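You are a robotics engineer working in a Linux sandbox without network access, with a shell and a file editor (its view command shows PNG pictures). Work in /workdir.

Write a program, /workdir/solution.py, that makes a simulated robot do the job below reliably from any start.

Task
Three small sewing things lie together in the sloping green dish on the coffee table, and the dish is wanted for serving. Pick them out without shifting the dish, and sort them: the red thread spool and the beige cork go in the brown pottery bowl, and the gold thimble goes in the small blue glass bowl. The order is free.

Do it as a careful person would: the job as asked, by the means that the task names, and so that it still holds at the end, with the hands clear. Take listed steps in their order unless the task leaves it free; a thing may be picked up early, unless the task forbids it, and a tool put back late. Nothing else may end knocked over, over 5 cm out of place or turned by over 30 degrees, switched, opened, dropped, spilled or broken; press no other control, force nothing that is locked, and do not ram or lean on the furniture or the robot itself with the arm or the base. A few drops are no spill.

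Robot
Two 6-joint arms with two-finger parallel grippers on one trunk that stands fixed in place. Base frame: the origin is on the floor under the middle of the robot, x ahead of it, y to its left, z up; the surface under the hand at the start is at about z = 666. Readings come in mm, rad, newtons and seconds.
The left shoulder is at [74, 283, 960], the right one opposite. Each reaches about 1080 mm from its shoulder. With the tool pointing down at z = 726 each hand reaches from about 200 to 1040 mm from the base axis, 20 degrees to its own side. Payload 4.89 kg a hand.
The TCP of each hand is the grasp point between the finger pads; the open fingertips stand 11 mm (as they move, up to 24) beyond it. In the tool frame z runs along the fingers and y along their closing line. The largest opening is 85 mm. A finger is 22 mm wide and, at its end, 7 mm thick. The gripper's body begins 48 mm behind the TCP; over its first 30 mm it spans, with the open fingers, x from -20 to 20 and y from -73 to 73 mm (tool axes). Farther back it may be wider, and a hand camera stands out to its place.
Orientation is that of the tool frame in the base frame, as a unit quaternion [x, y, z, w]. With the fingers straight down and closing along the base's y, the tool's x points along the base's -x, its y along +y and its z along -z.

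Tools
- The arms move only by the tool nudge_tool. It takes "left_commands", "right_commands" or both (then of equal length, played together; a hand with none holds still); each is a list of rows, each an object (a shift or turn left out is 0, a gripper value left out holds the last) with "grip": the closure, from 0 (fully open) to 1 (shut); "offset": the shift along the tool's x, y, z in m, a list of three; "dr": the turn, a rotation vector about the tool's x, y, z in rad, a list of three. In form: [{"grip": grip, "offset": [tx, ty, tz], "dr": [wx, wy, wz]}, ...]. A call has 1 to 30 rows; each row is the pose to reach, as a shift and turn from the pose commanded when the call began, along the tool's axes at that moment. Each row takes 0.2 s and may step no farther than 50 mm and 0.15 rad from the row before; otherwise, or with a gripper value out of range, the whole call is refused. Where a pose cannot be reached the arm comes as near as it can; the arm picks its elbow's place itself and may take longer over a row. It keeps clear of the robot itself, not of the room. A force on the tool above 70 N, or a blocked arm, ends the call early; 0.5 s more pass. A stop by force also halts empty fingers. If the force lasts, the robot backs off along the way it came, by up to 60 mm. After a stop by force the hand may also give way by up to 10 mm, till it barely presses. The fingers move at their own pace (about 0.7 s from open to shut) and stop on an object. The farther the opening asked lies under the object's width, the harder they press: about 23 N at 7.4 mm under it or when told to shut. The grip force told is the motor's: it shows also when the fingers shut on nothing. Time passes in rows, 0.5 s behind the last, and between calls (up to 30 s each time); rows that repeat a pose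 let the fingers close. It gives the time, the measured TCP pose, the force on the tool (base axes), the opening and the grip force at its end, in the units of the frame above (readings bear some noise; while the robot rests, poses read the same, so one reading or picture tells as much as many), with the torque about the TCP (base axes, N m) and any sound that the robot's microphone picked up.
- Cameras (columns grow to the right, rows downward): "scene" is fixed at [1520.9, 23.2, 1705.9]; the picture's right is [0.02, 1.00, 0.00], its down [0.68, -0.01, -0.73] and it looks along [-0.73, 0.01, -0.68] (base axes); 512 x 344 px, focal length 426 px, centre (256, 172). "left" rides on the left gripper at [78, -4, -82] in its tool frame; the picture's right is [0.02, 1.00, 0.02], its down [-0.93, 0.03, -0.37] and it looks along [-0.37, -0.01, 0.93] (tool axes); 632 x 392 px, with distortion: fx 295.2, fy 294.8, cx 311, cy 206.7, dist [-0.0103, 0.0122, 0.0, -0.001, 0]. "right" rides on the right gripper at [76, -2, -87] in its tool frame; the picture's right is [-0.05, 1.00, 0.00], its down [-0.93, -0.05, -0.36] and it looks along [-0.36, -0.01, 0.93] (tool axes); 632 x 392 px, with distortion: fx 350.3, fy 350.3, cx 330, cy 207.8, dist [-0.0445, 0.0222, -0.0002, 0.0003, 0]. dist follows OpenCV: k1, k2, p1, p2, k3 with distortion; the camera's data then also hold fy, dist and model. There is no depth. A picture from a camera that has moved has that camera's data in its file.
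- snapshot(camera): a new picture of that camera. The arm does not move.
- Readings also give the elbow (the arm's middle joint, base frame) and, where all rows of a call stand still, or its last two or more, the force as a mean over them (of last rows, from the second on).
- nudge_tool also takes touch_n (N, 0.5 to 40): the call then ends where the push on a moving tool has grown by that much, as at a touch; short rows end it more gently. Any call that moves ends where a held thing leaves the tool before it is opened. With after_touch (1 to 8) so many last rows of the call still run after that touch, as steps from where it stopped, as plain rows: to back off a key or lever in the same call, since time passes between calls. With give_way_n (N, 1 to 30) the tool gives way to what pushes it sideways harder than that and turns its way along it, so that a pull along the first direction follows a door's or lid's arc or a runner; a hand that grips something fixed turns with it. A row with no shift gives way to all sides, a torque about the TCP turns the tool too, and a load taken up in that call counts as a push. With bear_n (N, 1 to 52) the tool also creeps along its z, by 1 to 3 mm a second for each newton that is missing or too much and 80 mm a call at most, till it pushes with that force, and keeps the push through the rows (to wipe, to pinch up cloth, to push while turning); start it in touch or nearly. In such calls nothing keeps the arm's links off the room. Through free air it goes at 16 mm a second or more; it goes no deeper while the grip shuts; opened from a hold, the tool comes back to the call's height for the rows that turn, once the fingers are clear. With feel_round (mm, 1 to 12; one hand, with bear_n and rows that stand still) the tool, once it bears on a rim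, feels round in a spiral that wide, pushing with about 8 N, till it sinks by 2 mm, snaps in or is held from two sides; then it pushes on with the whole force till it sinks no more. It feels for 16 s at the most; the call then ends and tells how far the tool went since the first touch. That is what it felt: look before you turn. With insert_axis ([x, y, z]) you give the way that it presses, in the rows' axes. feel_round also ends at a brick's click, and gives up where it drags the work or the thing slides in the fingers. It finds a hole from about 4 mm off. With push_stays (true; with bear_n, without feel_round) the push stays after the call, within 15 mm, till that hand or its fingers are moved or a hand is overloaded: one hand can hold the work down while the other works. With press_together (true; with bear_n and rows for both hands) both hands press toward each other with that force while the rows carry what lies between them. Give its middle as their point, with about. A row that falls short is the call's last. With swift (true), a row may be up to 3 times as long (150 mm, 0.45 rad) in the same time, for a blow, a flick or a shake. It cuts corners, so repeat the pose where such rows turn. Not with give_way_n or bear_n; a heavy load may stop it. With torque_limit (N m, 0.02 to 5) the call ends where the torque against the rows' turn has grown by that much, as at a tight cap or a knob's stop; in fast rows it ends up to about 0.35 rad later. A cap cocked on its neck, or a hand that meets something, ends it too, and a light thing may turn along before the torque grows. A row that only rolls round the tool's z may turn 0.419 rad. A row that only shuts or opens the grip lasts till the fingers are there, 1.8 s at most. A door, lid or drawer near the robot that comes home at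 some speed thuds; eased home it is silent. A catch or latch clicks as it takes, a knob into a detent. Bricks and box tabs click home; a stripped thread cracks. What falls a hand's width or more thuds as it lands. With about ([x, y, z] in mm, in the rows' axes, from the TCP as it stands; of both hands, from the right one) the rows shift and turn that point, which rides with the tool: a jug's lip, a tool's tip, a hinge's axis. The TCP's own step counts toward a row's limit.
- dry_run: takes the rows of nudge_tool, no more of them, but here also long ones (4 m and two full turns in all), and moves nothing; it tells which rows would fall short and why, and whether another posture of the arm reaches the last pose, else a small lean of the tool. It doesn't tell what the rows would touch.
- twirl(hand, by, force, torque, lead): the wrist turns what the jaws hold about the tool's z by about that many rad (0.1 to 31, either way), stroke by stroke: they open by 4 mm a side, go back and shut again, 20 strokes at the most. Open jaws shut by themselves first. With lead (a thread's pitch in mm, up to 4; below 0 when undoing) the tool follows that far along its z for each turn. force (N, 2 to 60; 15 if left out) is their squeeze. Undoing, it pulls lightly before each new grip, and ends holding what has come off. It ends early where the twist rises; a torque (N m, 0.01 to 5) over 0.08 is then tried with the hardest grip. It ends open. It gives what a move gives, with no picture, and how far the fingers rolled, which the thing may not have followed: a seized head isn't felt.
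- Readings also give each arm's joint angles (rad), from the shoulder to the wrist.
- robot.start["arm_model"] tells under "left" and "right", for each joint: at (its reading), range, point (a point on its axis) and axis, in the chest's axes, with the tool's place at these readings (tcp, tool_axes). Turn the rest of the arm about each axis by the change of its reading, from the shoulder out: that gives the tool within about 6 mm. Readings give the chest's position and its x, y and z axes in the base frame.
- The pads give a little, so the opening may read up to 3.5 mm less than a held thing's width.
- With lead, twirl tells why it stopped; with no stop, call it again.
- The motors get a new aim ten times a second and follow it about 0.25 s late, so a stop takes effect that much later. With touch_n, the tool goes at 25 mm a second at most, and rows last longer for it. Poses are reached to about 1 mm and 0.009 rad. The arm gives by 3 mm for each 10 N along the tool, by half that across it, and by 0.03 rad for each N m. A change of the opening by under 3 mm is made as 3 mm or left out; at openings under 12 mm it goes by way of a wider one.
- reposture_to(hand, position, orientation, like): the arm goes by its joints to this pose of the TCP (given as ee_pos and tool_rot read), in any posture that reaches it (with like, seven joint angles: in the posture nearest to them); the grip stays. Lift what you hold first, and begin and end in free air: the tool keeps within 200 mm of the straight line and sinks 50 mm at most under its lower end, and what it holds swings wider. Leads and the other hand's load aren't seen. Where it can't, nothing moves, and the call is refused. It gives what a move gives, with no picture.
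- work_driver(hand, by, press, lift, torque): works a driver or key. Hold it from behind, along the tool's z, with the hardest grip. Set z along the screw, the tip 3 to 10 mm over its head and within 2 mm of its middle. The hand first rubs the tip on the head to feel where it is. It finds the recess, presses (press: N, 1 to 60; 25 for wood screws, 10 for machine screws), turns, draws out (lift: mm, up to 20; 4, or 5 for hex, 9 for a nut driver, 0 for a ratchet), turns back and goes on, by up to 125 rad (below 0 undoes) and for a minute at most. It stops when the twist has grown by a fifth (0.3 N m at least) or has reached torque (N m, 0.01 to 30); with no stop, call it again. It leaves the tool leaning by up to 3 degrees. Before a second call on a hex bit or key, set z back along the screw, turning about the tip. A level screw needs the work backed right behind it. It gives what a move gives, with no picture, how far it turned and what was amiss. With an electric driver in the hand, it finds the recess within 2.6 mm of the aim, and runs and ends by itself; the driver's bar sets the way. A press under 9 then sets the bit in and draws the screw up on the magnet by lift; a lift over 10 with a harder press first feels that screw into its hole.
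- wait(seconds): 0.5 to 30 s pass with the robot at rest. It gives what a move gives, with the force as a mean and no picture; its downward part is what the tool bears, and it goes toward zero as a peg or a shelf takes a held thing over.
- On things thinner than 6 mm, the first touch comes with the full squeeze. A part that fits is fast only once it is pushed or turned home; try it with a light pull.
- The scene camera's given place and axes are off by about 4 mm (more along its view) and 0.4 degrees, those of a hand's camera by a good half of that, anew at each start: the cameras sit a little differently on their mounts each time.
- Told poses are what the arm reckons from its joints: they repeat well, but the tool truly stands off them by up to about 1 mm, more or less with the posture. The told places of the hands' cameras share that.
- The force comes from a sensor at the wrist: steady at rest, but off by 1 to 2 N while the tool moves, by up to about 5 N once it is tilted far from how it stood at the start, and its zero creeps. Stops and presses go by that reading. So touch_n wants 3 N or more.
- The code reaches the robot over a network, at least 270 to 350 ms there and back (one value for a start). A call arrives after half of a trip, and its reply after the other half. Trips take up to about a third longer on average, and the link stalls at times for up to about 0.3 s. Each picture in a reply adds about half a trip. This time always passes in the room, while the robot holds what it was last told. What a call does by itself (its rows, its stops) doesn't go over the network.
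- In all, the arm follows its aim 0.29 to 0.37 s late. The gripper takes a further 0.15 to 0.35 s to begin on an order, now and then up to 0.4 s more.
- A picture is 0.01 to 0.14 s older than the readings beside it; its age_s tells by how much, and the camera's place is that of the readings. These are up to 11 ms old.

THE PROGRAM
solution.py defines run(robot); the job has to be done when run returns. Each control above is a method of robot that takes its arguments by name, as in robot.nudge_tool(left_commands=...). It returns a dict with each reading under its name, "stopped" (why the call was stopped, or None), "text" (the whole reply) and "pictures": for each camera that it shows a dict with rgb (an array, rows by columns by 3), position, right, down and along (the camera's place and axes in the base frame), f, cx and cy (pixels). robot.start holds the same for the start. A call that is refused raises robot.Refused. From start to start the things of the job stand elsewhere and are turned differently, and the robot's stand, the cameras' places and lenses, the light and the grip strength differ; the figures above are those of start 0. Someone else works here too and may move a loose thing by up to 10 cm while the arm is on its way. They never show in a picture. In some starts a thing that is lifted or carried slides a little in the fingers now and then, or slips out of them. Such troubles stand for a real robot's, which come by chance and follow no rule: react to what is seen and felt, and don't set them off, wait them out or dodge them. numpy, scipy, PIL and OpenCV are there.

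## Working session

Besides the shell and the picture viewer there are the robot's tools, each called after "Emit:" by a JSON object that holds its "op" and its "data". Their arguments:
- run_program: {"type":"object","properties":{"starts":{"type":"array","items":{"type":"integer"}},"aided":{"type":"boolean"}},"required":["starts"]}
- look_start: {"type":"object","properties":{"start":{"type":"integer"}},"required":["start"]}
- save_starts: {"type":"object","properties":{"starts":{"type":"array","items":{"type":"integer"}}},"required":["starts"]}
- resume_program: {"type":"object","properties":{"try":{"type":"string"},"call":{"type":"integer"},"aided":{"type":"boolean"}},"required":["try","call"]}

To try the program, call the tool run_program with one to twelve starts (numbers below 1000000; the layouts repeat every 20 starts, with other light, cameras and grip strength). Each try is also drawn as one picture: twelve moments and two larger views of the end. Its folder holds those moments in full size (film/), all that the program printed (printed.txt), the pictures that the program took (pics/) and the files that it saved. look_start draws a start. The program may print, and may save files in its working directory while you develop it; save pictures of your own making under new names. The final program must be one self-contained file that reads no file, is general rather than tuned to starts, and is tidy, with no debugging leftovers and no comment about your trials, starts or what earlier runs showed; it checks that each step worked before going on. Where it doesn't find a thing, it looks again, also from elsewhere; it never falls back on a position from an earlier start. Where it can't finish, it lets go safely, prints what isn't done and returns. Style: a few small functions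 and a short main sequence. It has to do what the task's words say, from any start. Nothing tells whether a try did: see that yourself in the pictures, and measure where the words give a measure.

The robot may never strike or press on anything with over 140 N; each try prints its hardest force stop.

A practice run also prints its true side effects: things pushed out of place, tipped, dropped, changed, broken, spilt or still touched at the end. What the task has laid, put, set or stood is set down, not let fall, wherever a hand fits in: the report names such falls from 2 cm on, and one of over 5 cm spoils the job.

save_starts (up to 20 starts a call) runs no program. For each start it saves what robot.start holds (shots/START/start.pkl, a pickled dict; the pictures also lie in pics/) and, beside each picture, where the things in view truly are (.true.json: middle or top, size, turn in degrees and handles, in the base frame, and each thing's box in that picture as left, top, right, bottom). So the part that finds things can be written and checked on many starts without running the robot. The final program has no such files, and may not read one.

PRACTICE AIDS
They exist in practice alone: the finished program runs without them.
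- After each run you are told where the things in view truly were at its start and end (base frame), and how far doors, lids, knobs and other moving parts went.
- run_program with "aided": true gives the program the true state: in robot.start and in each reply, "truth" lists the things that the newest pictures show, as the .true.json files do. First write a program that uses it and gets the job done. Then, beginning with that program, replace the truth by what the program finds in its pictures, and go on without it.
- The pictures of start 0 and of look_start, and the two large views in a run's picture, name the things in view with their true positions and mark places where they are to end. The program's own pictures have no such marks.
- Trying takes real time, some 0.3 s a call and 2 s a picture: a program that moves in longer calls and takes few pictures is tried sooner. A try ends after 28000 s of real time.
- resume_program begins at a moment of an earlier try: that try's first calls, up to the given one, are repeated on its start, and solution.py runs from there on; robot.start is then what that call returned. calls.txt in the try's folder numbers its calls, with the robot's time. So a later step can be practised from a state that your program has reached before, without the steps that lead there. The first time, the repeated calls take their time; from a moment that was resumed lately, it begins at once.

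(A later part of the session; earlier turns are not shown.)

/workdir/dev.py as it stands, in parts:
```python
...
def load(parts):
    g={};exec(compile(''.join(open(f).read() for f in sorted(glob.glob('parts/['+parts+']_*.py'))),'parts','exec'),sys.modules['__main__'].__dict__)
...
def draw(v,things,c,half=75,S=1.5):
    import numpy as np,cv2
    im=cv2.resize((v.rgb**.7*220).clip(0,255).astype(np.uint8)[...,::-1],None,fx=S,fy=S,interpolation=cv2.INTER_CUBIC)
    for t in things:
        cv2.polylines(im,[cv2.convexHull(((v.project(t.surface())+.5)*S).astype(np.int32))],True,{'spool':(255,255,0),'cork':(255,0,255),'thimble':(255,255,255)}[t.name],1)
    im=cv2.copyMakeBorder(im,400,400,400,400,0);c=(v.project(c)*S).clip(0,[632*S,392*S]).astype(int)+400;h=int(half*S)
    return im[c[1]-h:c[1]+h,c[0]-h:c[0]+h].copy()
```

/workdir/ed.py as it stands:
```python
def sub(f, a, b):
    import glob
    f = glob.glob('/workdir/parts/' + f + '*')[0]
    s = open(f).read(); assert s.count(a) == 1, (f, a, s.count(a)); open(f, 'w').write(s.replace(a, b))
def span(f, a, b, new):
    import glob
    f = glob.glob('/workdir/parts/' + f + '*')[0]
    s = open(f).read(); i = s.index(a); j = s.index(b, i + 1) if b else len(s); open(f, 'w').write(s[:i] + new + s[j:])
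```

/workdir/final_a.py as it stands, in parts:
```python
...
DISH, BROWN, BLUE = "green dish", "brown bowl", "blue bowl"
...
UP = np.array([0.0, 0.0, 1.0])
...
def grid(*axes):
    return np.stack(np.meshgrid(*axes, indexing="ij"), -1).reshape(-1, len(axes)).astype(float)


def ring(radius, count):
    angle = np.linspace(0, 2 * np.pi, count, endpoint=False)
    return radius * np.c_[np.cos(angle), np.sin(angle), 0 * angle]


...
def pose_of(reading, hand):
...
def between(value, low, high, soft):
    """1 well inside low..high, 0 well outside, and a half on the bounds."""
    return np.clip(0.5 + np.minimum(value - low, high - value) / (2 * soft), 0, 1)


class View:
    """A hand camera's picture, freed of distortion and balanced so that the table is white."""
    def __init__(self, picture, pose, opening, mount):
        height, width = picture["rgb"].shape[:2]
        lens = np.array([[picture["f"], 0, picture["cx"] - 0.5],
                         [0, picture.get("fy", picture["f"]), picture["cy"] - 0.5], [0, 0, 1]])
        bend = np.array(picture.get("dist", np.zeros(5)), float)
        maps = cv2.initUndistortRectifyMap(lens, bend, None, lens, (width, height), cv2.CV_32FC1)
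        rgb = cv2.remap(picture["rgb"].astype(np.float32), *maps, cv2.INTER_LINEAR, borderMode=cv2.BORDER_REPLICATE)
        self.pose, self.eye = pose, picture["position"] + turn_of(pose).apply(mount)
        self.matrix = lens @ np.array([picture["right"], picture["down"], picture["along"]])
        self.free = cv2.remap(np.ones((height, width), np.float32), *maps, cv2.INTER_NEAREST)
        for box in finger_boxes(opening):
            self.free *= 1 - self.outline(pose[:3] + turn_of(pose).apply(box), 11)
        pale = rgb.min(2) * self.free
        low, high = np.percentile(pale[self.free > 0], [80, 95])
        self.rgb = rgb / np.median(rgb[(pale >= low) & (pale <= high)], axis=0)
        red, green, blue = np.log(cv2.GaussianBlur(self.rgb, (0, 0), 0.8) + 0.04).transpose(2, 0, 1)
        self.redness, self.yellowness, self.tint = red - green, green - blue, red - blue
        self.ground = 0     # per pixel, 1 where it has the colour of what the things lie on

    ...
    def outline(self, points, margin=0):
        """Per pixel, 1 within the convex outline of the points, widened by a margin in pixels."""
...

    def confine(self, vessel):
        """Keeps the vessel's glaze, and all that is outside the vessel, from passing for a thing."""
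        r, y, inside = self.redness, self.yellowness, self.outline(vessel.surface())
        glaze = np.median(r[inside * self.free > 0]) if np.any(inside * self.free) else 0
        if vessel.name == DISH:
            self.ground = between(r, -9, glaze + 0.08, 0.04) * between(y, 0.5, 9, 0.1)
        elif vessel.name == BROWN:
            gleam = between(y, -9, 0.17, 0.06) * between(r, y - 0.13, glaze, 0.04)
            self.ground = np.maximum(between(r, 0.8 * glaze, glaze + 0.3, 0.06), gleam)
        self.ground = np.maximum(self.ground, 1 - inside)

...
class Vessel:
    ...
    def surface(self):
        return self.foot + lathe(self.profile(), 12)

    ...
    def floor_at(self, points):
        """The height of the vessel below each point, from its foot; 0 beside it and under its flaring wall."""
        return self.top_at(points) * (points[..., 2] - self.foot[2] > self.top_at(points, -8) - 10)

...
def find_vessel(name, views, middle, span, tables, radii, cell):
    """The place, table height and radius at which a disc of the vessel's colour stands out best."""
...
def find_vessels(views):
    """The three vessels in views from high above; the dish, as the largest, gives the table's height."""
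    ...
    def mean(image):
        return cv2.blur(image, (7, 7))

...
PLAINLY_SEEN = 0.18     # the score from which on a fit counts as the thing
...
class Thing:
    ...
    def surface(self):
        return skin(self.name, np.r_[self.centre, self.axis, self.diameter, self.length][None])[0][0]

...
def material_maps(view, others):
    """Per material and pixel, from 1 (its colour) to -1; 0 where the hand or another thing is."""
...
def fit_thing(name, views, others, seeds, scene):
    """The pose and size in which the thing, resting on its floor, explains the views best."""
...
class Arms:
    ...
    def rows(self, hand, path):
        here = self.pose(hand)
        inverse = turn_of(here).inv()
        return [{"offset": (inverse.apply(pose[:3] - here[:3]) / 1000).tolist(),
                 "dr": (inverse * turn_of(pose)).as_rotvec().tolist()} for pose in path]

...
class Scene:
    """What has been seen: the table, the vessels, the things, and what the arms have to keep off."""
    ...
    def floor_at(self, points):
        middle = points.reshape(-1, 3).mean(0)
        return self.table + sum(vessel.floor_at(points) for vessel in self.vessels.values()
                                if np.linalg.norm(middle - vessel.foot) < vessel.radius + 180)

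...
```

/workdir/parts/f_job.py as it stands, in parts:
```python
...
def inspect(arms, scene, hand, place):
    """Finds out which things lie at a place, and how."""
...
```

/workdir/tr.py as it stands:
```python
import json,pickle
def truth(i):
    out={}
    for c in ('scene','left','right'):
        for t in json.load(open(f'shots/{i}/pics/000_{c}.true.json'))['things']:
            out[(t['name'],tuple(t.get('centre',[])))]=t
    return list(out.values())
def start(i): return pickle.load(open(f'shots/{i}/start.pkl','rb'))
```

```bash
cd /workdir && cat > mkbr2.py <<'E'
from dev import *
import json
def note(*a,**k): pass
load('abcdef')
def view(f,op=35):
    p={k:np.array(v) if isinstance(v,list) else v for k,v in json.load(open(f+'.json')).items()};p['rgb']=cv2.imread(f+'.png')[...,::-1]
    Rm=np.array([p['right'],p['down'],p['along']]).T@np.array([[0,1,0],[-.93,0,-.368],[-.368,0,.93]]);t=Rotation.from_matrix(Rm)
    pose=pose_of({'left_tool_rot':t.as_quat(),'left_joint angles':[0]*7,'left_ee_pos':p['position']-t.apply([77,0,-85])},'left')
    return View(p,pose,op,np.zeros(3))
for r in sys.argv[1:]:
    F=sorted(f[:-4] for f in glob.glob(r+'/pics/*.png') if '/000_' not in f)
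    ves=find_vessels([view(f,85) for f in F[:6]])
    sets=[F[-8:-5],F[-5:-2]]
    if r.endswith('301'): sets=[[r+'/pics/%03d_right'%c for c in cs] for cs in ((103,105,108),(136,138,140),(182,184,186))]
    for k,S in enumerate(sets):
        W=[view(f) for f in S];old=ves[BROWN]
        new=find_vessel(BROWN,W,old.foot,200,[ves[DISH].foot[2]],old.radius+np.arange(-3,4),1.2)
        print(r,new)
        v2={n:(v.foot,v.radius) for n,v in {**ves,BROWN:new}.items()}
        pickle.dump((r[5:]+':%d'%k,W,v2,{'spool':None,'cork':None}),open('/tmp/br/%s:%d.pkl'%(r[5:],k),'wb'))
E
python mkbr2.py runs/019_* && cat > stbr.py <<'E'
from dev import *
from multiprocessing import Pool
def note(*a,**k): pass
load('abcdef')
cv2.setNumThreads(1);PLAINLY_SEEN=0.03
import __main__ as M
def one(f):
    key,W,ves,here=pickle.load(open(f,'rb'))
    if 'cork' not in here: return
    sc=Scene.__new__(Scene);sc.vessels={n:Vessel(n,f,R,1) for n,(f,R) in ves.items()};sc.things={}
    M.look_at=lambda *a,**k:W; M.update_vessel=lambda *a:True
    class A: held=Thing('thimble',*[0]*5)
    inspect(A,sc,'x',ves[BROWN][0])
    if 'cork' not in sc.things: return key+' none'
    o=[];b=sc.vessels[BROWN]
    for v in W:
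        ins=v.outline(b.surface())*v.free>0
        sp=v.outline(sc.things['spool'].surface(),3) if 'spool' in sc.things else 0*v.free
        ck=cv2.erode(v.outline(sc.things['cork'].surface()),np.ones((5,5)))*(1-sp)*v.free>0
        low=v.outline(b.foot+ring(.7*b.radius,20)+.3*b.radius*UP)*(1-sp)*(1-v.outline(sc.things['cork'].surface(),4))*v.free>0
        if ck.sum()<20: continue
        o.append([x for m in (v.redness,v.yellowness,v.tint) for g in [np.median(m[ins])] for x in (g,*np.percentile(m[ck],[50,85])/g,*np.percentile(m[low],[10,50])/g)])
    return '%-18s'%key+' | '.join(' '.join('%.2f'%x for x in row) for row in np.mean(o,0).reshape(3,5))+'  sc %.2f'%sc.things['cork'].score
with Pool(2) as p:
    for s in p.imap(one,sorted(glob.glob('/tmp/br/*.pkl'))):
        if s: print(s)
E
time python stbr.py
```

```text
runs/019_start300 Vessel(name='brown bowl', foot=array([282.4, 217.6, 668. ]), radius=np.float64(69.08), score=0.6809387803077698)
runs/019_start300 Vessel(name='brown bowl', foot=array([282.4, 217.6, 668. ]), radius=np.float64(69.08), score=0.6787064075469971)
runs/019_start301 Vessel(name='brown bowl', foot=array([ 370., -252.,  666.]), radius=np.float64(71.44), score=0.8380833864212036)
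runs/019_start301 Vessel(name='brown bowl', foot=array([ 371.2, -244.8,  666. ]), radius=np.float64(71.44), score=0.8300039768218994)
runs/019_start301 Vessel(name='brown bowl', foot=array([ 371.2, -244.8,  666. ]), radius=np.float64(71.44), score=0.8411853313446045)
runs/019_start302 Vessel(name='brown bowl', foot=array([ 817.6, -249.2,  656. ]), radius=np.float64(72.44), score=0.7116454243659973)
runs/019_start302 Vessel(name='brown bowl', foot=array([ 817.6, -249.2,  656. ]), radius=np.float64(72.44), score=0.7153874635696411)
runs/019_start303 Vessel(name='brown bowl', foot=array([599.2, 230. , 596. ]), radius=np.float64(65.92), score=0.7417896389961243)
runs/019_start303 Vessel(name='brown bowl', foot=array([601.6, 231.2, 596. ]), radius=np.float64(65.92), score=0.7805707454681396)
runs/019_start304 Vessel(name='brown bowl', foot=array([905.2, 202.4, 664. ]), radius=np.float64(72.08), score=0.7365745306015015)
runs/019_start304 Vessel(name='brown bowl', foot=array([905.2, 202.4, 664. ]), radius=np.float64(72.08), score=0.7731585502624512)
runs/019_start305 Vessel(name='brown bowl', foot=array([ 878.4, -206.4,  674. ]), radius=np.float64(71.80000000000001), score=0.7311978340148926)
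runs/019_start305 Vessel(name='brown bowl', foot=array([ 876. , -205.2,  674. ]), radius=np.float64(71.80000000000001), score=0.7001639008522034)
runs/019_start306 Vessel(name='brown bowl', foot=array([ 520. , -212.8,  598. ]), radius=np.float64(65.92), score=0.7556385397911072)
runs/019_start306 Vessel(name='brown bowl', foot=array([ 520., -214.,  598.]), radius=np.float64(64.92), score=0.7899501323699951)
runs/019_start307 Vessel(name='brown bowl', foot=array([ 485.2, -132.8,  598. ]), radius=np.float64(60.56), score=0.8265343308448792)
runs/019_start307 Vessel(name='brown bowl', foot=array([ 485.2, -135.2,  598. ]), radius=np.float64(60.56), score=0.7985727787017822)
runs/019_start308 Vessel(name='brown bowl', foot=array([ 374.4, -186.8,  638. ]), radius=np.float64(63.28), score=0.6923605799674988)
runs/019_start308 Vessel(name='brown bowl', foot=array([ 373.2, -186.8,  638. ]), radius=np.float64(63.28), score=0.7039520144462585)
runs/019_start309 Vessel(name='brown bowl', foot=array([ 397.2, -182.8,  650. ]), radius=np.float64(70.36), score=0.8189278841018677)
runs/019_start309 Vessel(name='brown bowl', foot=array([ 397.2, -182.8,  650. ]), radius=np.float64(70.36), score=0.775398850440979)
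009_start13:75    0.44 0.45 0.73 0.90 1.06 | 0.42 1.02 1.24 0.72 1.01 | 0.87 0.74 0.96 0.81 1.04  sc 0.66
009_start16:73    0.40 0.62 0.72 0.90 1.03 | 0.59 0.57 0.59 0.78 1.05 | 1.00 0.58 0.63 0.83 1.04  sc 0.57
009_start18:72    0.41 0.62 0.72 0.81 1.01 | 0.58 0.84 0.92 0.63 0.97 | 1.00 0.75 0.83 0.70 0.98  sc 0.58
009_start2:72     0.47 0.26 0.33 0.84 1.02 | 0.71 0.64 0.67 0.64 0.96 | 1.19 0.48 0.52 0.72 0.99  sc 0.52
009_start4:73     0.44 0.39 0.80 0.90 1.03 | 0.57 0.58 0.69 0.77 1.02 | 1.03 0.49 0.74 0.82 1.01  sc 0.35
009_start7:72     0.42 0.54 0.72 0.86 1.02 | 0.49 0.93 0.98 0.74 1.03 | 0.93 0.73 0.84 0.79 1.02  sc 0.65
010_start11:130   0.36 0.42 0.49 0.90 1.06 | 0.41 0.63 0.66 0.74 1.02 | 0.78 0.53 0.57 0.82 1.04  sc 0.40
010_start14:103   0.39 0.50 0.73 0.90 1.08 | 0.76 0.49 0.54 0.67 0.95 | 1.14 0.50 0.61 0.76 1.01  sc 0.55
010_start1:139    0.45 0.54 0.65 0.79 1.01 | 0.84 0.61 0.65 0.59 0.99 | 1.30 0.58 0.64 0.65 1.00  sc 0.68
010_start5:129    0.36 0.60 0.70 0.85 1.03 | 0.45 1.06 1.11 0.67 0.97 | 0.82 0.85 0.92 0.75 1.00  sc 0.68
010_start8:103    0.38 0.32 0.35 0.95 1.02 | 0.51 0.85 0.88 0.89 1.03 | 0.90 0.62 0.64 0.91 1.02  sc 0.68
010_start9:128    0.40 0.48 0.76 0.91 1.04 | 0.47 0.87 0.98 0.80 1.02 | 0.88 0.69 0.88 0.87 1.03  sc 0.54
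015_start10:124   0.42 0.41 0.66 0.91 1.08 | 0.61 0.83 0.99 0.76 1.05 | 1.02 0.66 0.84 0.82 1.07  sc 0.37
015_start12:130   0.37 0.38 0.59 0.85 1.04 | 0.53 0.66 0.77 0.78 1.05 | 0.91 0.53 0.68 0.81 1.04  sc 0.49
015_start14:129   0.45 0.65 0.77 0.88 1.04 | 0.79 0.53 0.55 0.72 1.02 | 1.24 0.57 0.61 0.78 1.04  sc 0.45
015_start3:83     0.42 0.52 0.62 0.96 1.06 | 0.28 1.40 1.46 0.83 1.02 | 0.71 0.87 0.95 0.93 1.05  sc 0.73
015_start5:156    0.38 0.52 0.68 0.94 1.07 | 0.45 1.02 1.13 0.80 0.97 | 0.83 0.79 0.92 0.87 1.01  sc 0.66
015_start9:127    0.40 0.39 0.68 0.89 1.04 | 0.47 0.83 0.93 0.79 1.04 | 0.87 0.63 0.81 0.84 1.04  sc 0.68
016_start202:89   0.46 0.51 0.55 1.01 1.10 | 0.50 0.65 0.68 0.91 1.01 | 0.97 0.57 0.60 0.95 1.05  sc 0.35
016_start204:77   0.48 0.31 0.86 0.82 1.02 | 0.52 0.74 0.95 0.62 0.99 | 1.01 0.53 0.90 0.71 1.00  sc 0.31
016_start206:74   0.52 0.39 0.72 0.88 1.06 | 0.62 0.71 0.91 0.69 0.97 | 1.14 0.57 0.82 0.78 1.02  sc 0.61
016_start213:104  0.46 0.44 0.47 0.92 1.03 | 0.61 0.76 0.79 0.81 1.03 | 1.09 0.61 0.64 0.86 1.03  sc 0.45
016_start215:75   0.46 0.44 0.50 1.00 1.16 | 0.46 0.67 0.70 0.80 1.03 | 0.92 0.55 0.59 0.92 1.10  sc 0.48
016_start216:74   0.45 0.57 0.64 0.83 1.06 | 0.61 0.86 0.93 0.63 1.06 | 1.06 0.74 0.80 0.71 1.07  sc 0.82
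016_start217:74   0.48 0.55 0.64 0.93 1.05 | 0.48 0.88 0.92 0.76 1.01 | 0.97 0.71 0.77 0.84 1.02  sc 0.81
016_start218:74   0.37 0.37 0.59 0.79 1.00 | 0.53 0.67 0.77 0.62 0.99 | 0.91 0.54 0.67 0.68 0.99  sc 0.42
016_start219:74   0.36 0.61 0.73 0.93 1.08 | 0.54 1.09 1.20 0.78 1.02 | 0.89 0.91 1.02 0.86 1.06  sc 0.60
017_start200:147  0.42 0.37 0.75 0.86 1.04 | 0.45 0.68 0.85 0.74 1.03 | 0.88 0.52 0.82 0.80 1.03  sc 0.40
017_start221:143  0.33 0.63 0.77 0.89 1.10 | 0.59 0.67 0.75 0.74 1.06 | 0.92 0.66 0.75 0.79 1.08  sc 0.33
017_start223:146  0.40 0.44 0.74 0.88 1.04 | 0.56 0.79 0.99 0.77 1.05 | 0.97 0.63 0.87 0.81 1.04  sc 0.36
017_start225:130  0.35 0.49 0.72 0.86 1.05 | 0.38 1.00 1.11 0.69 0.97 | 0.74 0.75 0.92 0.78 1.00  sc 0.47
017_start227:130  0.37 0.43 0.73 0.88 1.07 | 0.56 0.60 0.67 0.76 1.07 | 0.93 0.52 0.68 0.80 1.06  sc 0.38
017_start237:147  0.43 0.53 0.73 0.87 1.06 | 0.44 0.69 0.81 0.70 1.04 | 0.88 0.60 0.76 0.78 1.05  sc 0.29
018_start240:88   0.41 0.47 0.94 0.83 1.02 | 0.55 0.62 0.87 0.63 1.02 | 0.97 0.55 0.93 0.72 1.02  sc 0.30
018_start241:86   0.38 0.32 0.52 1.04 1.12 | 0.65 0.44 0.50 0.97 1.08 | 1.03 0.40 0.51 1.01 1.10  sc 0.44
018_start243:88   0.45 0.60 0.72 0.89 1.07 | 0.62 0.77 0.85 0.76 1.03 | 1.09 0.69 0.77 0.82 1.04  sc 0.66
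018_start245:86   0.46 0.59 0.80 0.84 1.02 | 0.75 0.65 0.77 0.66 1.02 | 1.23 0.60 0.76 0.72 1.01  sc 0.48
018_start247:86   0.47 0.29 0.61 0.80 1.06 | 0.54 0.70 0.86 0.60 1.02 | 1.02 0.50 0.74 0.70 1.04  sc 0.52
018_start248:86   0.50 0.60 0.69 1.04 1.16 | 0.62 0.80 0.85 0.94 1.10 | 1.12 0.71 0.77 0.98 1.13  sc 0.59
018_start249:87   0.44 0.63 0.70 0.96 1.12 | 0.62 0.53 0.58 0.84 1.12 | 1.06 0.57 0.62 0.89 1.12  sc 0.62
018_start250:90   0.39 0.60 0.72 0.84 1.07 | 0.38 1.19 1.26 0.63 1.02 | 0.77 0.88 0.98 0.73 1.06  sc 0.53
018_start251:86   0.41 0.56 0.71 0.94 1.09 | 0.56 0.67 0.74 0.78 1.00 | 0.98 0.62 0.72 0.85 1.03  sc 0.55
018_start252:86   0.38 0.48 0.70 0.98 1.12 | 0.58 0.52 0.58 0.94 1.09 | 0.96 0.50 0.63 0.96 1.10  sc 0.28
018_start254:183  0.39 0.29 0.60 0.90 1.13 | 0.44 0.86 1.14 0.71 1.03 | 0.83 0.59 0.88 0.81 1.09  sc 0.49
018_start256:86   0.38 0.55 0.69 0.88 1.03 | 0.60 0.77 0.84 0.75 1.03 | 0.99 0.68 0.77 0.79 1.02  sc 0.62
019_start300:0    0.38 0.70 0.81 0.80 1.02 | 0.69 0.56 0.66 0.61 1.00 | 1.07 0.59 0.70 0.67 1.00  sc 0.43
019_start300:1    0.38 0.47 0.97 0.79 1.02 | 0.70 0.55 0.80 0.62 1.00 | 1.10 0.51 0.87 0.68 1.00  sc 0.22
019_start301:0    0.46 0.75 0.83 0.99 1.13 | 0.50 0.80 0.83 0.85 1.05 | 0.97 0.78 0.82 0.92 1.10  sc 0.09
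019_start301:1    0.49 0.73 0.80 1.02 1.11 | 0.52 0.79 0.82 0.93 1.03 | 1.02 0.75 0.80 0.98 1.07  sc 0.18
019_start301:2    0.48 0.76 0.84 1.01 1.13 | 0.52 0.79 0.83 0.90 1.06 | 1.01 0.77 0.82 0.96 1.09  sc 0.11
019_start302:0    0.44 0.29 0.74 1.00 1.14 | 0.53 0.56 0.69 0.81 1.00 | 0.96 0.45 0.72 0.92 1.08  sc 0.37
019_start302:1    0.43 0.30 0.78 1.00 1.15 | 0.53 0.56 0.70 0.80 1.01 | 0.96 0.45 0.76 0.91 1.09  sc 0.36
019_start303:0    0.40 0.42 0.71 0.90 1.08 | 0.61 0.56 0.72 0.76 1.08 | 1.03 0.50 0.71 0.81 1.07  sc 0.45
019_start303:1    0.41 0.41 0.66 0.90 1.06 | 0.63 0.55 0.67 0.77 1.05 | 1.05 0.49 0.65 0.81 1.05  sc 0.43
019_start304:0    0.44 0.52 0.74 0.87 1.02 | 0.77 0.54 0.60 0.76 1.05 | 1.23 0.52 0.64 0.79 1.03  sc 0.58
019_start304:1    0.44 0.50 0.72 0.89 1.01 | 0.76 0.53 0.59 0.80 1.03 | 1.22 0.51 0.63 0.83 1.02  sc 0.58
019_start305:0    0.50 0.24 0.56 0.92 1.07 | 0.61 0.66 0.92 0.76 1.04 | 1.11 0.46 0.76 0.85 1.06  sc 0.43
019_start305:1    0.51 0.24 0.62 0.92 1.09 | 0.62 0.66 0.94 0.76 1.03 | 1.14 0.46 0.78 0.84 1.06  sc 0.49
019_start306:0    0.42 0.43 0.70 0.88 1.07 | 0.57 0.56 0.65 0.82 1.05 | 1.00 0.50 0.66 0.85 1.05  sc 0.47
019_start306:1    0.43 0.48 0.68 0.89 1.06 | 0.58 0.58 0.64 0.79 1.03 | 1.03 0.53 0.65 0.84 1.04  sc 0.37
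019_start307:0    0.44 0.58 0.70 0.84 1.02 | 0.88 0.63 0.67 0.68 1.04 | 1.33 0.60 0.67 0.73 1.04  sc 0.62
019_start307:1    0.43 0.59 0.74 0.86 1.07 | 0.87 0.64 0.70 0.71 1.13 | 1.32 0.61 0.70 0.75 1.10  sc 0.59
019_start308:0    0.42 0.61 0.71 1.01 1.14 | 0.30 1.25 1.32 0.86 0.98 | 0.73 0.87 0.95 0.96 1.07  sc 0.61
019_start308:1    0.42 0.62 0.72 1.01 1.13 | 0.30 1.26 1.32 0.86 0.98 | 0.73 0.88 0.96 0.96 1.06  sc 0.60
019_start309:0    0.40 0.65 0.73 1.00 1.13 | 0.67 0.69 0.72 0.95 1.10 | 1.08 0.67 0.72 0.98 1.11  sc 0.62
019_start309:1    0.41 0.63 0.71 1.01 1.13 | 0.69 0.67 0.70 0.94 1.09 | 1.10 0.66 0.70 0.97 1.11  sc 0.69
real	1m38.094s
user	3m6.473s
sys	0m3.097s
```

```bash
cd /workdir && cat > vbr.py <<'E'
from dev import *
from multiprocessing import Pool
def note(*a,**k): pass
load('abcdef')
cv2.setNumThreads(1)
import __main__ as M
def mk(region,pct,k,soft):
    def confine(self,vessel):
        r,y,inside=self.redness,self.yellowness,self.outline(vessel.surface())
        low=inside if region==1 else self.outline(vessel.foot+region*(vessel.surface()-vessel.foot))
        glaze=np.percentile(r[low*self.free>0],pct)
        gleam=between(y,-9,0.17,0.06)*between(r,y-0.13,glaze,0.04)
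        self.ground=np.maximum(np.maximum(between(r,k*glaze,glaze+0.3,soft),gleam),1-inside)
    return confine
VAR=eval(sys.argv[1])
def one(f):
    key,W,ves,here=pickle.load(open(f,'rb'));out=[]
    sc=Scene.__new__(Scene);sc.vessels={n:Vessel(n,f,R,1) for n,(f,R) in ves.items()};sc.things={}
    b=sc.vessels[BROWN]
    seeds = grid(*[np.arange(-100, 101, 4)] * 2, np.arange(8, 70, 4)) + np.r_[b.foot[:2], sc.table]
    near = np.linalg.norm((seeds - b.foot)[:, :2], axis=1) < b.radius-15
    seeds = seeds[near & (abs(seeds[:, 2] - sc.floor_at(seeds) - 22) < 16)]
    for var in VAR:
        View.confine=mk(*var)
        for v in W: v.confine(b)
        sp=fit_thing('spool',W,[],seeds,sc)
        o=[sp] if sp.score>.18 and 'spool' in here else []
        ck=fit_thing('cork',W,o,seeds,sc)
        out.append((sp.score,ck.score,np.linalg.norm(ck.centre-here['cork']) if here.get('cork') is not None else 0))
    return key,tuple(here),np.array(out)
with Pool(2) as p: R=p.map(one,sorted(glob.glob('/tmp/br/*.pkl')),1)
for i,var in enumerate(VAR):
    print(var)
    f=lambda a:' '.join('%.2f(%s)'%(s,k.replace('_start','/')) for s,k in a)
    print('  cork true ',f(sorted((o[i,1],k) for k,h,o in R if 'cork' in h)[:6]))
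    print('  cork false',f(sorted((o[i,1],k) for k,h,o in R if 'cork' not in h)[::-1][:6]))
    print('  spool true',f(sorted((o[i,0],k) for k,h,o in R if 'spool' in h)[:3]),' false',f(sorted((o[i,0],k) for k,h,o in R if 'spool' not in h)[::-1][:2]))
    print('  err',f(sorted((o[i,2],k) for k,h,o in R)[::-1][:3]))
E
time python vbr.py "[(1,50,.8,.06),(.7,50,.8,.06),(.7,50,.8,.03),(.7,65,.8,.04)]"
```

```text
(1, 50, 0.8, 0.06)
  cork true  0.08(019/301:0) 0.11(019/301:2) 0.17(019/301:1) 0.22(019/300:1) 0.27(018/252:86) 0.29(017/237:147)
  cork false -0.00(010/14:77) -0.03(009/4:45) -0.06(018/245:59) -0.07(010/5:84) -0.07(016/219:45) -0.07(018/250:60)
  spool true 0.42(015/5:156) 0.43(015/5:84) 0.44(016/215:75)  false 0.01(015/9:36) -0.04(010/9:36)
  err 9.18(018/245:86) 9.01(016/204:77) 8.78(009/4:73)
(0.7, 50, 0.8, 0.06)
  cork true  0.25(019/300:1) 0.30(018/252:86) 0.30(018/240:88) 0.32(017/237:147) 0.33(019/301:0) 0.36(017/221:143)
  cork false 0.20(009/16:45) 0.07(018/251:59) 0.03(010/11:85) 0.03(016/219:45) -0.00(017/200:98) -0.01(018/243:61)
  spool true 0.36(015/5:156) 0.43(015/5:84) 0.45(017/221:143)  false 0.01(015/9:36) -0.06(010/9:36)
  err 8.83(009/4:73) 8.65(018/254:183) 8.46(016/204:77)
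(0.7, 50, 0.8, 0.03)
  cork true  0.25(019/300:1) 0.30(017/237:147) 0.30(018/252:86) 0.30(018/240:88) 0.36(016/204:77) 0.36(017/223:146)
  cork false 0.34(009/16:45) 0.09(016/219:45) 0.08(018/251:59) 0.07(010/11:85) 0.04(017/200:98) 0.01(016/213:46)
  spool true 0.43(015/5:84) 0.43(015/5:156) 0.45(016/215:75)  false 0.01(015/9:36) -0.02(010/9:36)
  err 10.36(016/204:77) 9.32(018/245:86) 8.05(017/223:146)
(0.7, 65, 0.8, 0.04)
  cork true  0.32(018/252:86) 0.34(018/240:88) 0.37(019/300:1) 0.37(017/237:147) 0.39(016/202:89) 0.44(015/10:124)
  cork false 0.53(009/16:45) 0.44(016/219:45) 0.44(016/213:46) 0.44(009/2:44) 0.39(010/11:85) 0.39(018/243:61)
  spool true 0.44(015/5:84) 0.44(015/5:156) 0.46(017/221:143)  false 0.01(015/9:36) -0.05(010/9:36)
  err 10.35(017/237:147) 9.76(018/245:86) 9.22(016/218:74)
real	4m55.025s
user	9m25.938s
sys	0m10.919s
```

```bash
cd /workdir && time python vbr.py "[(.85,50,.8,.06),(.7,50,.78,.06),(.7,40,.82,.06),(.7,30,.86,.05),(1,50,.84,.06),(.8,40,.84,.05)]"
```

```text
(0.85, 50, 0.8, 0.06)
  cork true  0.25(019/300:1) 0.30(019/301:0) 0.30(018/252:86) 0.33(017/237:147) 0.33(018/240:88) 0.35(019/301:2)
  cork false 0.15(009/16:45) 0.09(016/219:45) 0.07(010/14:77) 0.07(018/251:59) 0.04(010/11:85) 0.04(017/200:98)
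  spool true 0.43(015/5:156) 0.43(015/5:84) 0.45(016/215:75)  false 0.01(015/9:36) -0.04(010/9:36)
  err 8.63(016/204:77) 8.36(018/245:86) 8.07(016/215:75)
(0.7, 50, 0.78, 0.06)
  cork true  0.23(019/301:0) 0.23(019/300:1) 0.29(017/237:147) 0.29(018/240:88) 0.29(018/252:86) 0.31(019/301:2)
  cork false 0.09(009/16:45) 0.05(018/251:59) -0.05(009/2:44) -0.06(010/11:85) -0.07(015/3:38) -0.07(018/250:60)
  spool true 0.42(015/5:156) 0.43(015/5:84) 0.44(018/240:88)  false 0.01(015/9:36) -0.07(010/9:36)
  err 11.62(016/204:77) 9.26(018/245:86) 8.66(009/4:73)
(0.7, 40, 0.82, 0.06)
  cork true  0.24(019/300:1) 0.29(017/237:147) 0.29(018/252:86) 0.30(018/240:88) 0.31(019/301:0) 0.32(017/221:143)
  cork false 0.17(009/16:45) 0.07(018/251:59) -0.05(010/11:85) -0.06(010/14:77) -0.06(010/8:82) -0.06(017/200:98)
  spool true 0.43(015/5:156) 0.43(015/5:84) 0.45(017/221:143)  false 0.01(015/9:36) -0.06(010/9:36)
  err 10.05(018/245:86) 8.63(016/204:77) 7.51(009/4:73)
(0.7, 30, 0.86, 0.05)
  cork true  0.22(019/300:1) 0.26(017/237:147) 0.29(018/252:86) 0.30(018/240:88) 0.31(017/221:143) 0.32(019/300:0)
  cork false 0.18(009/16:45) 0.09(018/251:59) -0.01(009/18:44) -0.01(010/14:77) -0.06(015/10:76) -0.07(016/215:45)
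  spool true 0.43(015/5:156) 0.43(015/5:84) 0.45(017/221:143)  false 0.01(015/9:36) -0.04(010/9:36)
  err 10.19(009/4:73) 9.85(016/204:77) 9.02(018/245:86)
(1, 50, 0.84, 0.06)
  cork true  0.25(019/301:0) 0.27(019/300:1) 0.29(018/252:86) 0.31(019/301:2) 0.32(017/237:147) 0.34(018/240:88)
  cork false 0.16(018/245:59) 0.16(010/14:77) 0.12(016/218:45) 0.09(017/200:98) 0.09(009/2:44) 0.07(018/251:59)
  spool true 0.43(015/5:156) 0.43(015/5:84) 0.45(016/215:75)  false 0.01(015/9:36) -0.11(010/9:36)
  err 9.50(009/4:73) 9.08(018/245:86) 9.05(016/218:74)
(0.8, 40, 0.84, 0.05)
  cork true  0.29(018/252:86) 0.30(019/300:1) 0.34(018/240:88) 0.35(017/237:147) 0.39(016/202:89) 0.41(017/223:146)
  cork false 0.29(009/16:45) 0.20(017/200:98) 0.20(016/213:46) 0.20(009/2:44) 0.17(018/245:59) 0.14(010/11:85)
  spool true 0.41(015/5:156) 0.44(015/5:84) 0.45(016/215:45)  false 0.01(015/9:36) -0.03(010/9:36)
  err 9.16(017/237:147) 9.00(018/245:86) 8.45(016/218:74)
real	7m51.537s
user	15m2.811s
sys	0m16.982s
```

```bash
cd /workdir && python - <<'E'
from ed import *
sub('b','''        glaze = np.median(r[inside * self.free > 0]) if np.any(inside * self.free) else 0
        if vessel.name == DISH:
            self.ground = between(r, -9, glaze + 0.08, 0.04) * between(y, 0.5, 9, 0.1)
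        elif vessel.name == BROWN:
''','''        if vessel.name == DISH:
            self.ground = between(r, -9, self.glaze(vessel, 1) + 0.08, 0.04) * between(y, 0.5, 9, 0.1)
        elif vessel.name == BROWN:
            glaze = self.glaze(vessel, 0.85)    # deep in the bowl all is redder than at the rim
''')
sub('b','''    def confine(self, vessel):
''','''    def glaze(self, vessel, share):
        """The redness of a vessel's inside, up to a share of its size."""
        inside = self.outline(vessel.foot + share * (vessel.surface() - vessel.foot)) * self.free > 0
        return np.median(self.redness[inside]) if inside.any() else 0

    def confine(self, vessel):
''')
E
cat > shbr.py <<'E'
from dev import *
def note(*a,**k): pass
load('abcdef')
import __main__ as M
def heat(v,m,lo,hi,c):
    keep=v.rgb;v.rgb=(cv2.applyColorMap((((m-lo)/(hi-lo)).clip(0,1)*255).astype(np.uint8),cv2.COLORMAP_TURBO)[...,::-1]/220.)**(1/.7)
    im=draw(v,[],c,65,1.4);v.rgb=keep;return im
PLAINLY_SEEN=0.0;rows=[]
for k in sys.argv[1:]:
    key,W,ves,here=pickle.load(open('/tmp/br/%s.pkl'%k,'rb'))
    sc=Scene.__new__(Scene);sc.vessels={n:Vessel(n,f,R,1) for n,(f,R) in ves.items()};sc.things={}
    M.look_at=lambda *a,**k:W; M.update_vessel=lambda *a:True
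    class A: held=Thing('thimble',*[0]*5)
    inspect(A,sc,'x',sc.vessels[BROWN].foot);print(sc.scale,sc.table,{n:(t.centre.round(),round(t.score,2),round(t.diameter),round(t.length)) for n,t in sc.things.items()})
    c=sc.things['cork'].centre;row=[]
    for v in W: row+=[draw(v,list(sc.things.values()),c,65,1.4),heat(v,material_maps(v,[sc.things['spool']])[...,2],-1,1,c)]
    rows.append(np.hstack(row))
cv2.imwrite('pics/o.png',np.vstack(rows))
E
python shbr.py 019_start300:1 019_start301:0 018_start252:86 009_start16:45
```

```text
1.0514285714285714 668 {'spool': (array([276., 243., 696.]), np.float64(0.94), 30, 45), 'cork': (array([284., 197., 692.]), np.float64(0.26), 27, 30)}
1.0657142857142858 666 {'spool': (array([ 371., -259.,  696.]), np.float64(0.52), 30, 46), 'cork': (array([ 356., -229.,  692.]), np.float64(0.3), 28, 30)}
1.0371428571428571 641.0 {'spool': (array([514., 199., 672.]), np.float64(0.47), 30, 44), 'cork': (array([501., 176., 662.]), np.float64(0.3), 27, 29)}
0.9571428571428572 613.0 {'spool': (array([ 414., -160.,  629.]), np.float64(1.12), 27, 40), 'cork': (array([ 391., -120.,  669.]), np.float64(0.15), 25, 27)}Traceback (most recent call last):
  File "/workdir/shbr.py", line 18, in <module>
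    cv2.imwrite('pics/o.png',np.vstack(rows))
                             ~~~~~~~~~^^^^^^
    return _nx.concatenate(arrs, 0, dtype=dtype, casting=casting)
           ~~~~~~~~~~~~~~~^^^^^^^^^^^^^^^^^^^^^^^^^^^^^^^^^^^^^^^
ValueError: all the input array dimensions except for the concatenation axis must match exactly, but along dimension 1, the array at index 0 has size 1092 and the array at index 3 has size 728
```

View /workdir/pics/o.png

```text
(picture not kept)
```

```bash
cd /workdir && python shbr.py 019_start300:1 019_start301:0 018_start252:86 017_start237:147
```

```text
1.0514285714285714 668 {'spool': (array([276., 243., 696.]), np.float64(0.94), 30, 45), 'cork': (array([284., 197., 692.]), np.float64(0.26), 27, 30)}
1.0657142857142858 666 {'spool': (array([ 371., -259.,  696.]), np.float64(0.52), 30, 46), 'cork': (array([ 356., -229.,  692.]), np.float64(0.3), 28, 30)}
1.0371428571428571 641.0 {'spool': (array([514., 199., 672.]), np.float64(0.47), 30, 44), 'cork': (array([501., 176., 662.]), np.float64(0.3), 27, 29)}
1.0514285714285714 661.0 {'spool': (array([771., 203., 690.]), np.float64(0.51), 30, 45), 'cork': (array([731., 201., 684.]), np.float64(0.33), 28, 30)}
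```

View /workdir/pics/o.png

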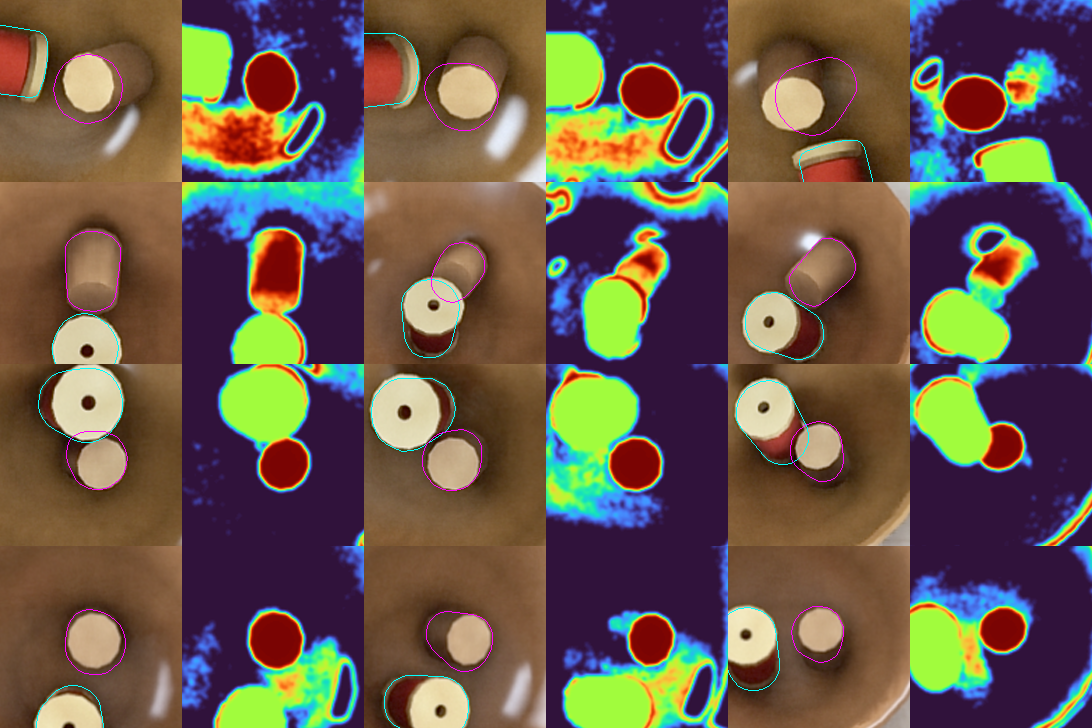

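```bash
cd /workdir && python - <<'E'
s=open('vbr.py').read()
s=s.replace("def mk(region,pct,k,soft):","def mk(region,pct,k,soft,w=0,b=.8,yy=9):")
s=s.replace("self.ground=np.maximum(np.maximum(between(r,k*glaze,glaze+0.3,soft),gleam),1-inside)","""g=cv2.GaussianBlur(self.rgb[...,1],(0,0),.8);g=g/np.median(g[low*self.free>0]);yr=y/np.median(y[low*self.free>0])
        shade=w*between(g,-9,b,.1)*between(yr,-9,yy,.08)
        self.ground=np.maximum(np.maximum(between(r,k*glaze,glaze+0.3,soft)*(1-shade),gleam),1-inside)""")
open('vbr.py','w').write(s)
E
time python vbr.py "[(.85,50,.8,.06,.4,.8),(.85,50,.8,.06,.6,.9,.9),(.85,50,.8,.06,.9,.9,.88),(.85,50,.79,.06,.8,1,.88)]"
```

```text
(0.85, 50, 0.8, 0.06, 0.4, 0.8)
  cork true  0.35(019/301:0) 0.39(019/300:1) 0.43(018/252:86) 0.44(019/301:2) 0.44(018/240:88) 0.46(016/204:77)
  cork false 0.15(009/16:45) 0.07(010/14:77) 0.06(015/14:61) 0.06(017/200:98) 0.05(016/213:46) 0.05(010/11:85)
  spool true 0.44(015/5:156) 0.45(015/5:84) 0.47(016/215:45)  false 0.01(015/9:36) -0.01(010/14:103)
  err 12.65(016/204:77) 11.13(009/4:73) 9.98(018/245:86)
(0.85, 50, 0.8, 0.06, 0.6, 0.9, 0.9)
  cork true  0.38(019/301:0) 0.41(015/10:124) 0.42(019/300:1) 0.42(017/223:146) 0.42(016/204:77) 0.44(018/240:88)
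  cork false 0.19(015/14:61) 0.15(009/16:45) 0.10(016/213:46) 0.09(016/219:45) 0.07(010/14:77) 0.07(010/11:85)
  spool true 0.42(015/5:84) 0.44(015/5:156) 0.47(016/215:45)  false 0.01(015/9:36) -0.04(010/9:36)
  err 11.16(016/204:77) 10.10(017/200:147) 9.39(017/223:146)
(0.85, 50, 0.8, 0.06, 0.9, 0.9, 0.88)
  cork true  0.41(019/301:0) 0.43(015/10:124) 0.45(017/223:146) 0.47(016/204:77) 0.48(019/301:2) 0.50(018/240:88)
  cork false 0.30(015/14:61) 0.15(016/213:46) 0.12(009/16:45) 0.11(010/11:85) 0.08(017/200:98) 0.08(016/206:45)
  spool true 0.43(015/5:84) 0.43(015/5:156) 0.48(016/202:45)  false 0.01(015/9:36) -0.04(010/9:36)
  err 11.54(017/200:147) 11.32(016/204:77) 11.31(016/218:74)
(0.85, 50, 0.79, 0.06, 0.8, 1, 0.88)
  cork true  0.40(019/301:0) 0.42(017/223:146) 0.42(015/10:124) 0.46(019/301:2) 0.46(016/204:77) 0.48(019/306:1)
  cork false 0.40(015/14:61) 0.21(015/9:82) 0.17(016/206:45) 0.16(009/16:45) 0.16(016/213:46) 0.15(015/5:84)
  spool true 0.43(015/5:84) 0.44(015/5:156) 0.47(016/215:45)  false 0.01(015/9:36) -0.02(010/14:103)
  err 13.64(016/204:77) 11.52(018/245:86) 10.69(018/254:183)
real	5m0.084s
user	9m33.895s
sys	0m9.847s
```

```bash
cd /workdir && python - <<'E'
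from ed import *
sub('b','''        """The redness of a vessel's inside, up to a share of its size."""
''','''        """The redness and the brightness of a vessel's inside, up to a share of its size."""
''')
sub('b','''        return np.median(self.redness[inside]) if inside.any() else 0
''','''        return [np.median(image[inside]) if inside.any() else 0 for image in (self.redness, self.brightness)]
''')
sub('b','''        self.redness, self.yellowness, self.tint = red - green, green - blue, red - blue
''','''        self.redness, self.yellowness, self.tint, self.brightness = red - green, green - blue, red - blue, green
''')
sub('b','''            self.ground = between(r, -9, self.glaze(vessel, 1) + 0.08, 0.04) * between(y, 0.5, 9, 0.1)
''','''            glaze, _ = self.glaze(vessel, 1)
            self.ground = between(r, -9, glaze + 0.08, 0.04) * between(y, 0.5, 9, 0.1)
''')
sub('b','''            glaze = self.glaze(vessel, 0.85)    # deep in the bowl all is redder than at the rim
''','''            glaze, light = self.glaze(vessel, 0.85)
            shade = between(self.brightness, -9, light - 0.2, 0.11)     # a thing's shaded side looks brown too
''')
sub('b','''between(r, 0.8 * glaze, glaze + 0.3, 0.06), gleam)''','''between(r, 0.8 * glaze, glaze + 0.3, 0.06) * (1 - 0.4 * shade), gleam)''')
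s=open('vbr.py').read()
s=s.replace("View.confine=mk(*var)","if var: View.confine=mk(*var)")
s=s.replace("        out.append((sp.score","        th=fit_thing('thimble',W,o+([ck] if ck.score>.18 else []),seeds,sc)\n        out.append((sp.score").replace("is not None else 0))","is not None else 0,th.score))")
s+="    print('  thimble false',f(sorted((o[i,3],k) for k,h,o in R)[::-1][:12]))\n"
open('vbr.py','w').write(s)
E
time python vbr.py "[(),(1,50,.8,.06)]"
```

```text
multiprocessing.pool.RemoteTraceback: 
"""
Traceback (most recent call last):
  File "/workdir/vbr.py", line 27, in one
    for v in W: v.confine(b)
                ~~~~~~~~~^^^
  File "parts", line 170, in confine
  File "parts", line 161, in glaze
AttributeError: 'View' object has no attribute 'brightness'
"""

The above exception was the direct cause of the following exception:

Traceback (most recent call last):
  File "/workdir/vbr.py", line 34, in <module>
    with Pool(2) as p: R=p.map(one,sorted(glob.glob('/tmp/br/*.pkl')),1)
                         ~~~~~^^^^^^^^^^^^^^^^^^^^^^^^^^^^^^^^^^^^^^^^^^
AttributeError: 'View' object has no attribute 'brightness'

real	0m3.225s
user	0m2.257s
sys	0m2.508s
```

```bash
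cd /workdir && sed -i "s/^    b=sc.vessels\[BROWN\]/    b=sc.vessels[BROWN]\n    for v in W: v.brightness=np.log(cv2.GaussianBlur(v.rgb,(0,0),.8)[...,1]+.04)/; s/if var: View.confine=mk(\*var)/View.confine=mk(*var) if var else ORIG/; s/^VAR=/ORIG=View.confine\nVAR=/" vbr.py && time python vbr.py "[(),(1,50,.8,.06)]"
```

```text
()
  cork true  0.35(019/301:0) 0.39(019/300:1) 0.43(018/252:86) 0.43(019/301:2) 0.44(018/240:88) 0.46(016/204:77)
  cork false 0.15(009/16:45) 0.07(010/14:77) 0.06(015/14:61) 0.05(017/200:98) 0.05(016/213:46) 0.05(010/11:85)
  spool true 0.44(015/5:156) 0.45(015/5:84) 0.47(016/215:45)  false 0.01(015/9:36) -0.01(010/14:103)
  err 13.12(016/204:77) 11.76(009/4:73) 9.98(018/245:86)
  thimble false 0.73(019/309:1) 0.64(019/309:0) 0.53(019/306:0) 0.52(019/306:1) 0.46(015/14:61) 0.34(015/14:129) 0.29(010/14:77) 0.23(019/307:0) 0.18(009/16:45) 0.17(019/307:1) 0.17(018/241:59) 0.16(018/245:86)
(1, 50, 0.8, 0.06)
  cork true  0.08(019/301:0) 0.11(019/301:2) 0.17(019/301:1) 0.22(019/300:1) 0.27(018/252:86) 0.29(017/237:147)
  cork false -0.00(010/14:77) -0.03(009/4:45) -0.06(018/245:59) -0.07(010/5:84) -0.07(016/219:45) -0.07(018/250:60)
  spool true 0.42(015/5:156) 0.43(015/5:84) 0.44(016/215:75)  false 0.01(015/9:36) -0.04(010/9:36)
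  err 9.18(018/245:86) 9.01(016/204:77) 8.78(009/4:73)
  thimble false 0.47(019/309:1) 0.22(019/309:0) 0.22(019/306:0) 0.21(019/306:1) 0.13(015/14:61) 0.12(010/14:77) 0.11(019/301:1) 0.05(019/301:2) 0.03(019/301:0) 0.02(009/16:73) -0.03(015/14:129) -0.05(016/219:74)
real	3m49.752s
user	7m22.414s
sys	0m8.920s
```

```bash
cd /workdir && sed -i "s/class A: held=Thing('thimble',\*\[0\]\*5)/class A: held=None\n    for v in W: v.brightness=np.log(cv2.GaussianBlur(v.rgb,(0,0),.8)[...,1]+.04)/; s/c=sc.things\['cork'\].centre/c=sc.things['thimble'].centre/; s/\[sc.things\['spool'\]\])\[...,2\],-1,1,c)\]/[sc.things['spool']])[...,3],-1,1,c)]+[heat(v,v.redness,0,1.2,c)]*(v is W[2])/" shbr.py && python shbr.py 019_start309:1 019_start306:0 015_start14:61 010_start14:77
```

```text
1.0371428571428571 650 {'spool': (array([ 407., -185.,  680.]), np.float64(0.49), 30, 44), 'cork': (array([ 375., -173.,  676.]), np.float64(0.85), 28, 30), 'thimble': (array([ 386., -129.,  711.]), np.float64(0.73), 21, 25)}
0.9485714285714286 598 {'spool': (array([ 524., -222.,  618.]), np.float64(1.08), 27, 40), 'cork': (array([ 535., -191.,  623.]), np.float64(0.62), 25, 27), 'thimble': (array([ 488., -175.,  648.]), np.float64(0.53), 19, 24)}
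1.0285714285714285 640.0 {'spool': (array([ 452., -282.,  660.]), np.float64(1.12), 29, 44), 'cork': (array([ 431., -298.,  664.]), np.float64(0.05), 27, 29), 'thimble': (array([ 469., -242.,  707.]), np.float64(0.46), 21, 25)}Traceback (most recent call last):
  File "/workdir/shbr.py", line 17, in <module>
    for v in W: row+=[draw(v,list(sc.things.values()),c,65,1.4),heat(v,material_maps(v,[sc.things['spool']])[...,3],-1,1,c)]+[heat(v,v.redness,0,1.2,c)]*(v is W[2])
                                                                                                                                                               ~^^^
IndexError: list index out of range
```

View /workdir/pics/o.png

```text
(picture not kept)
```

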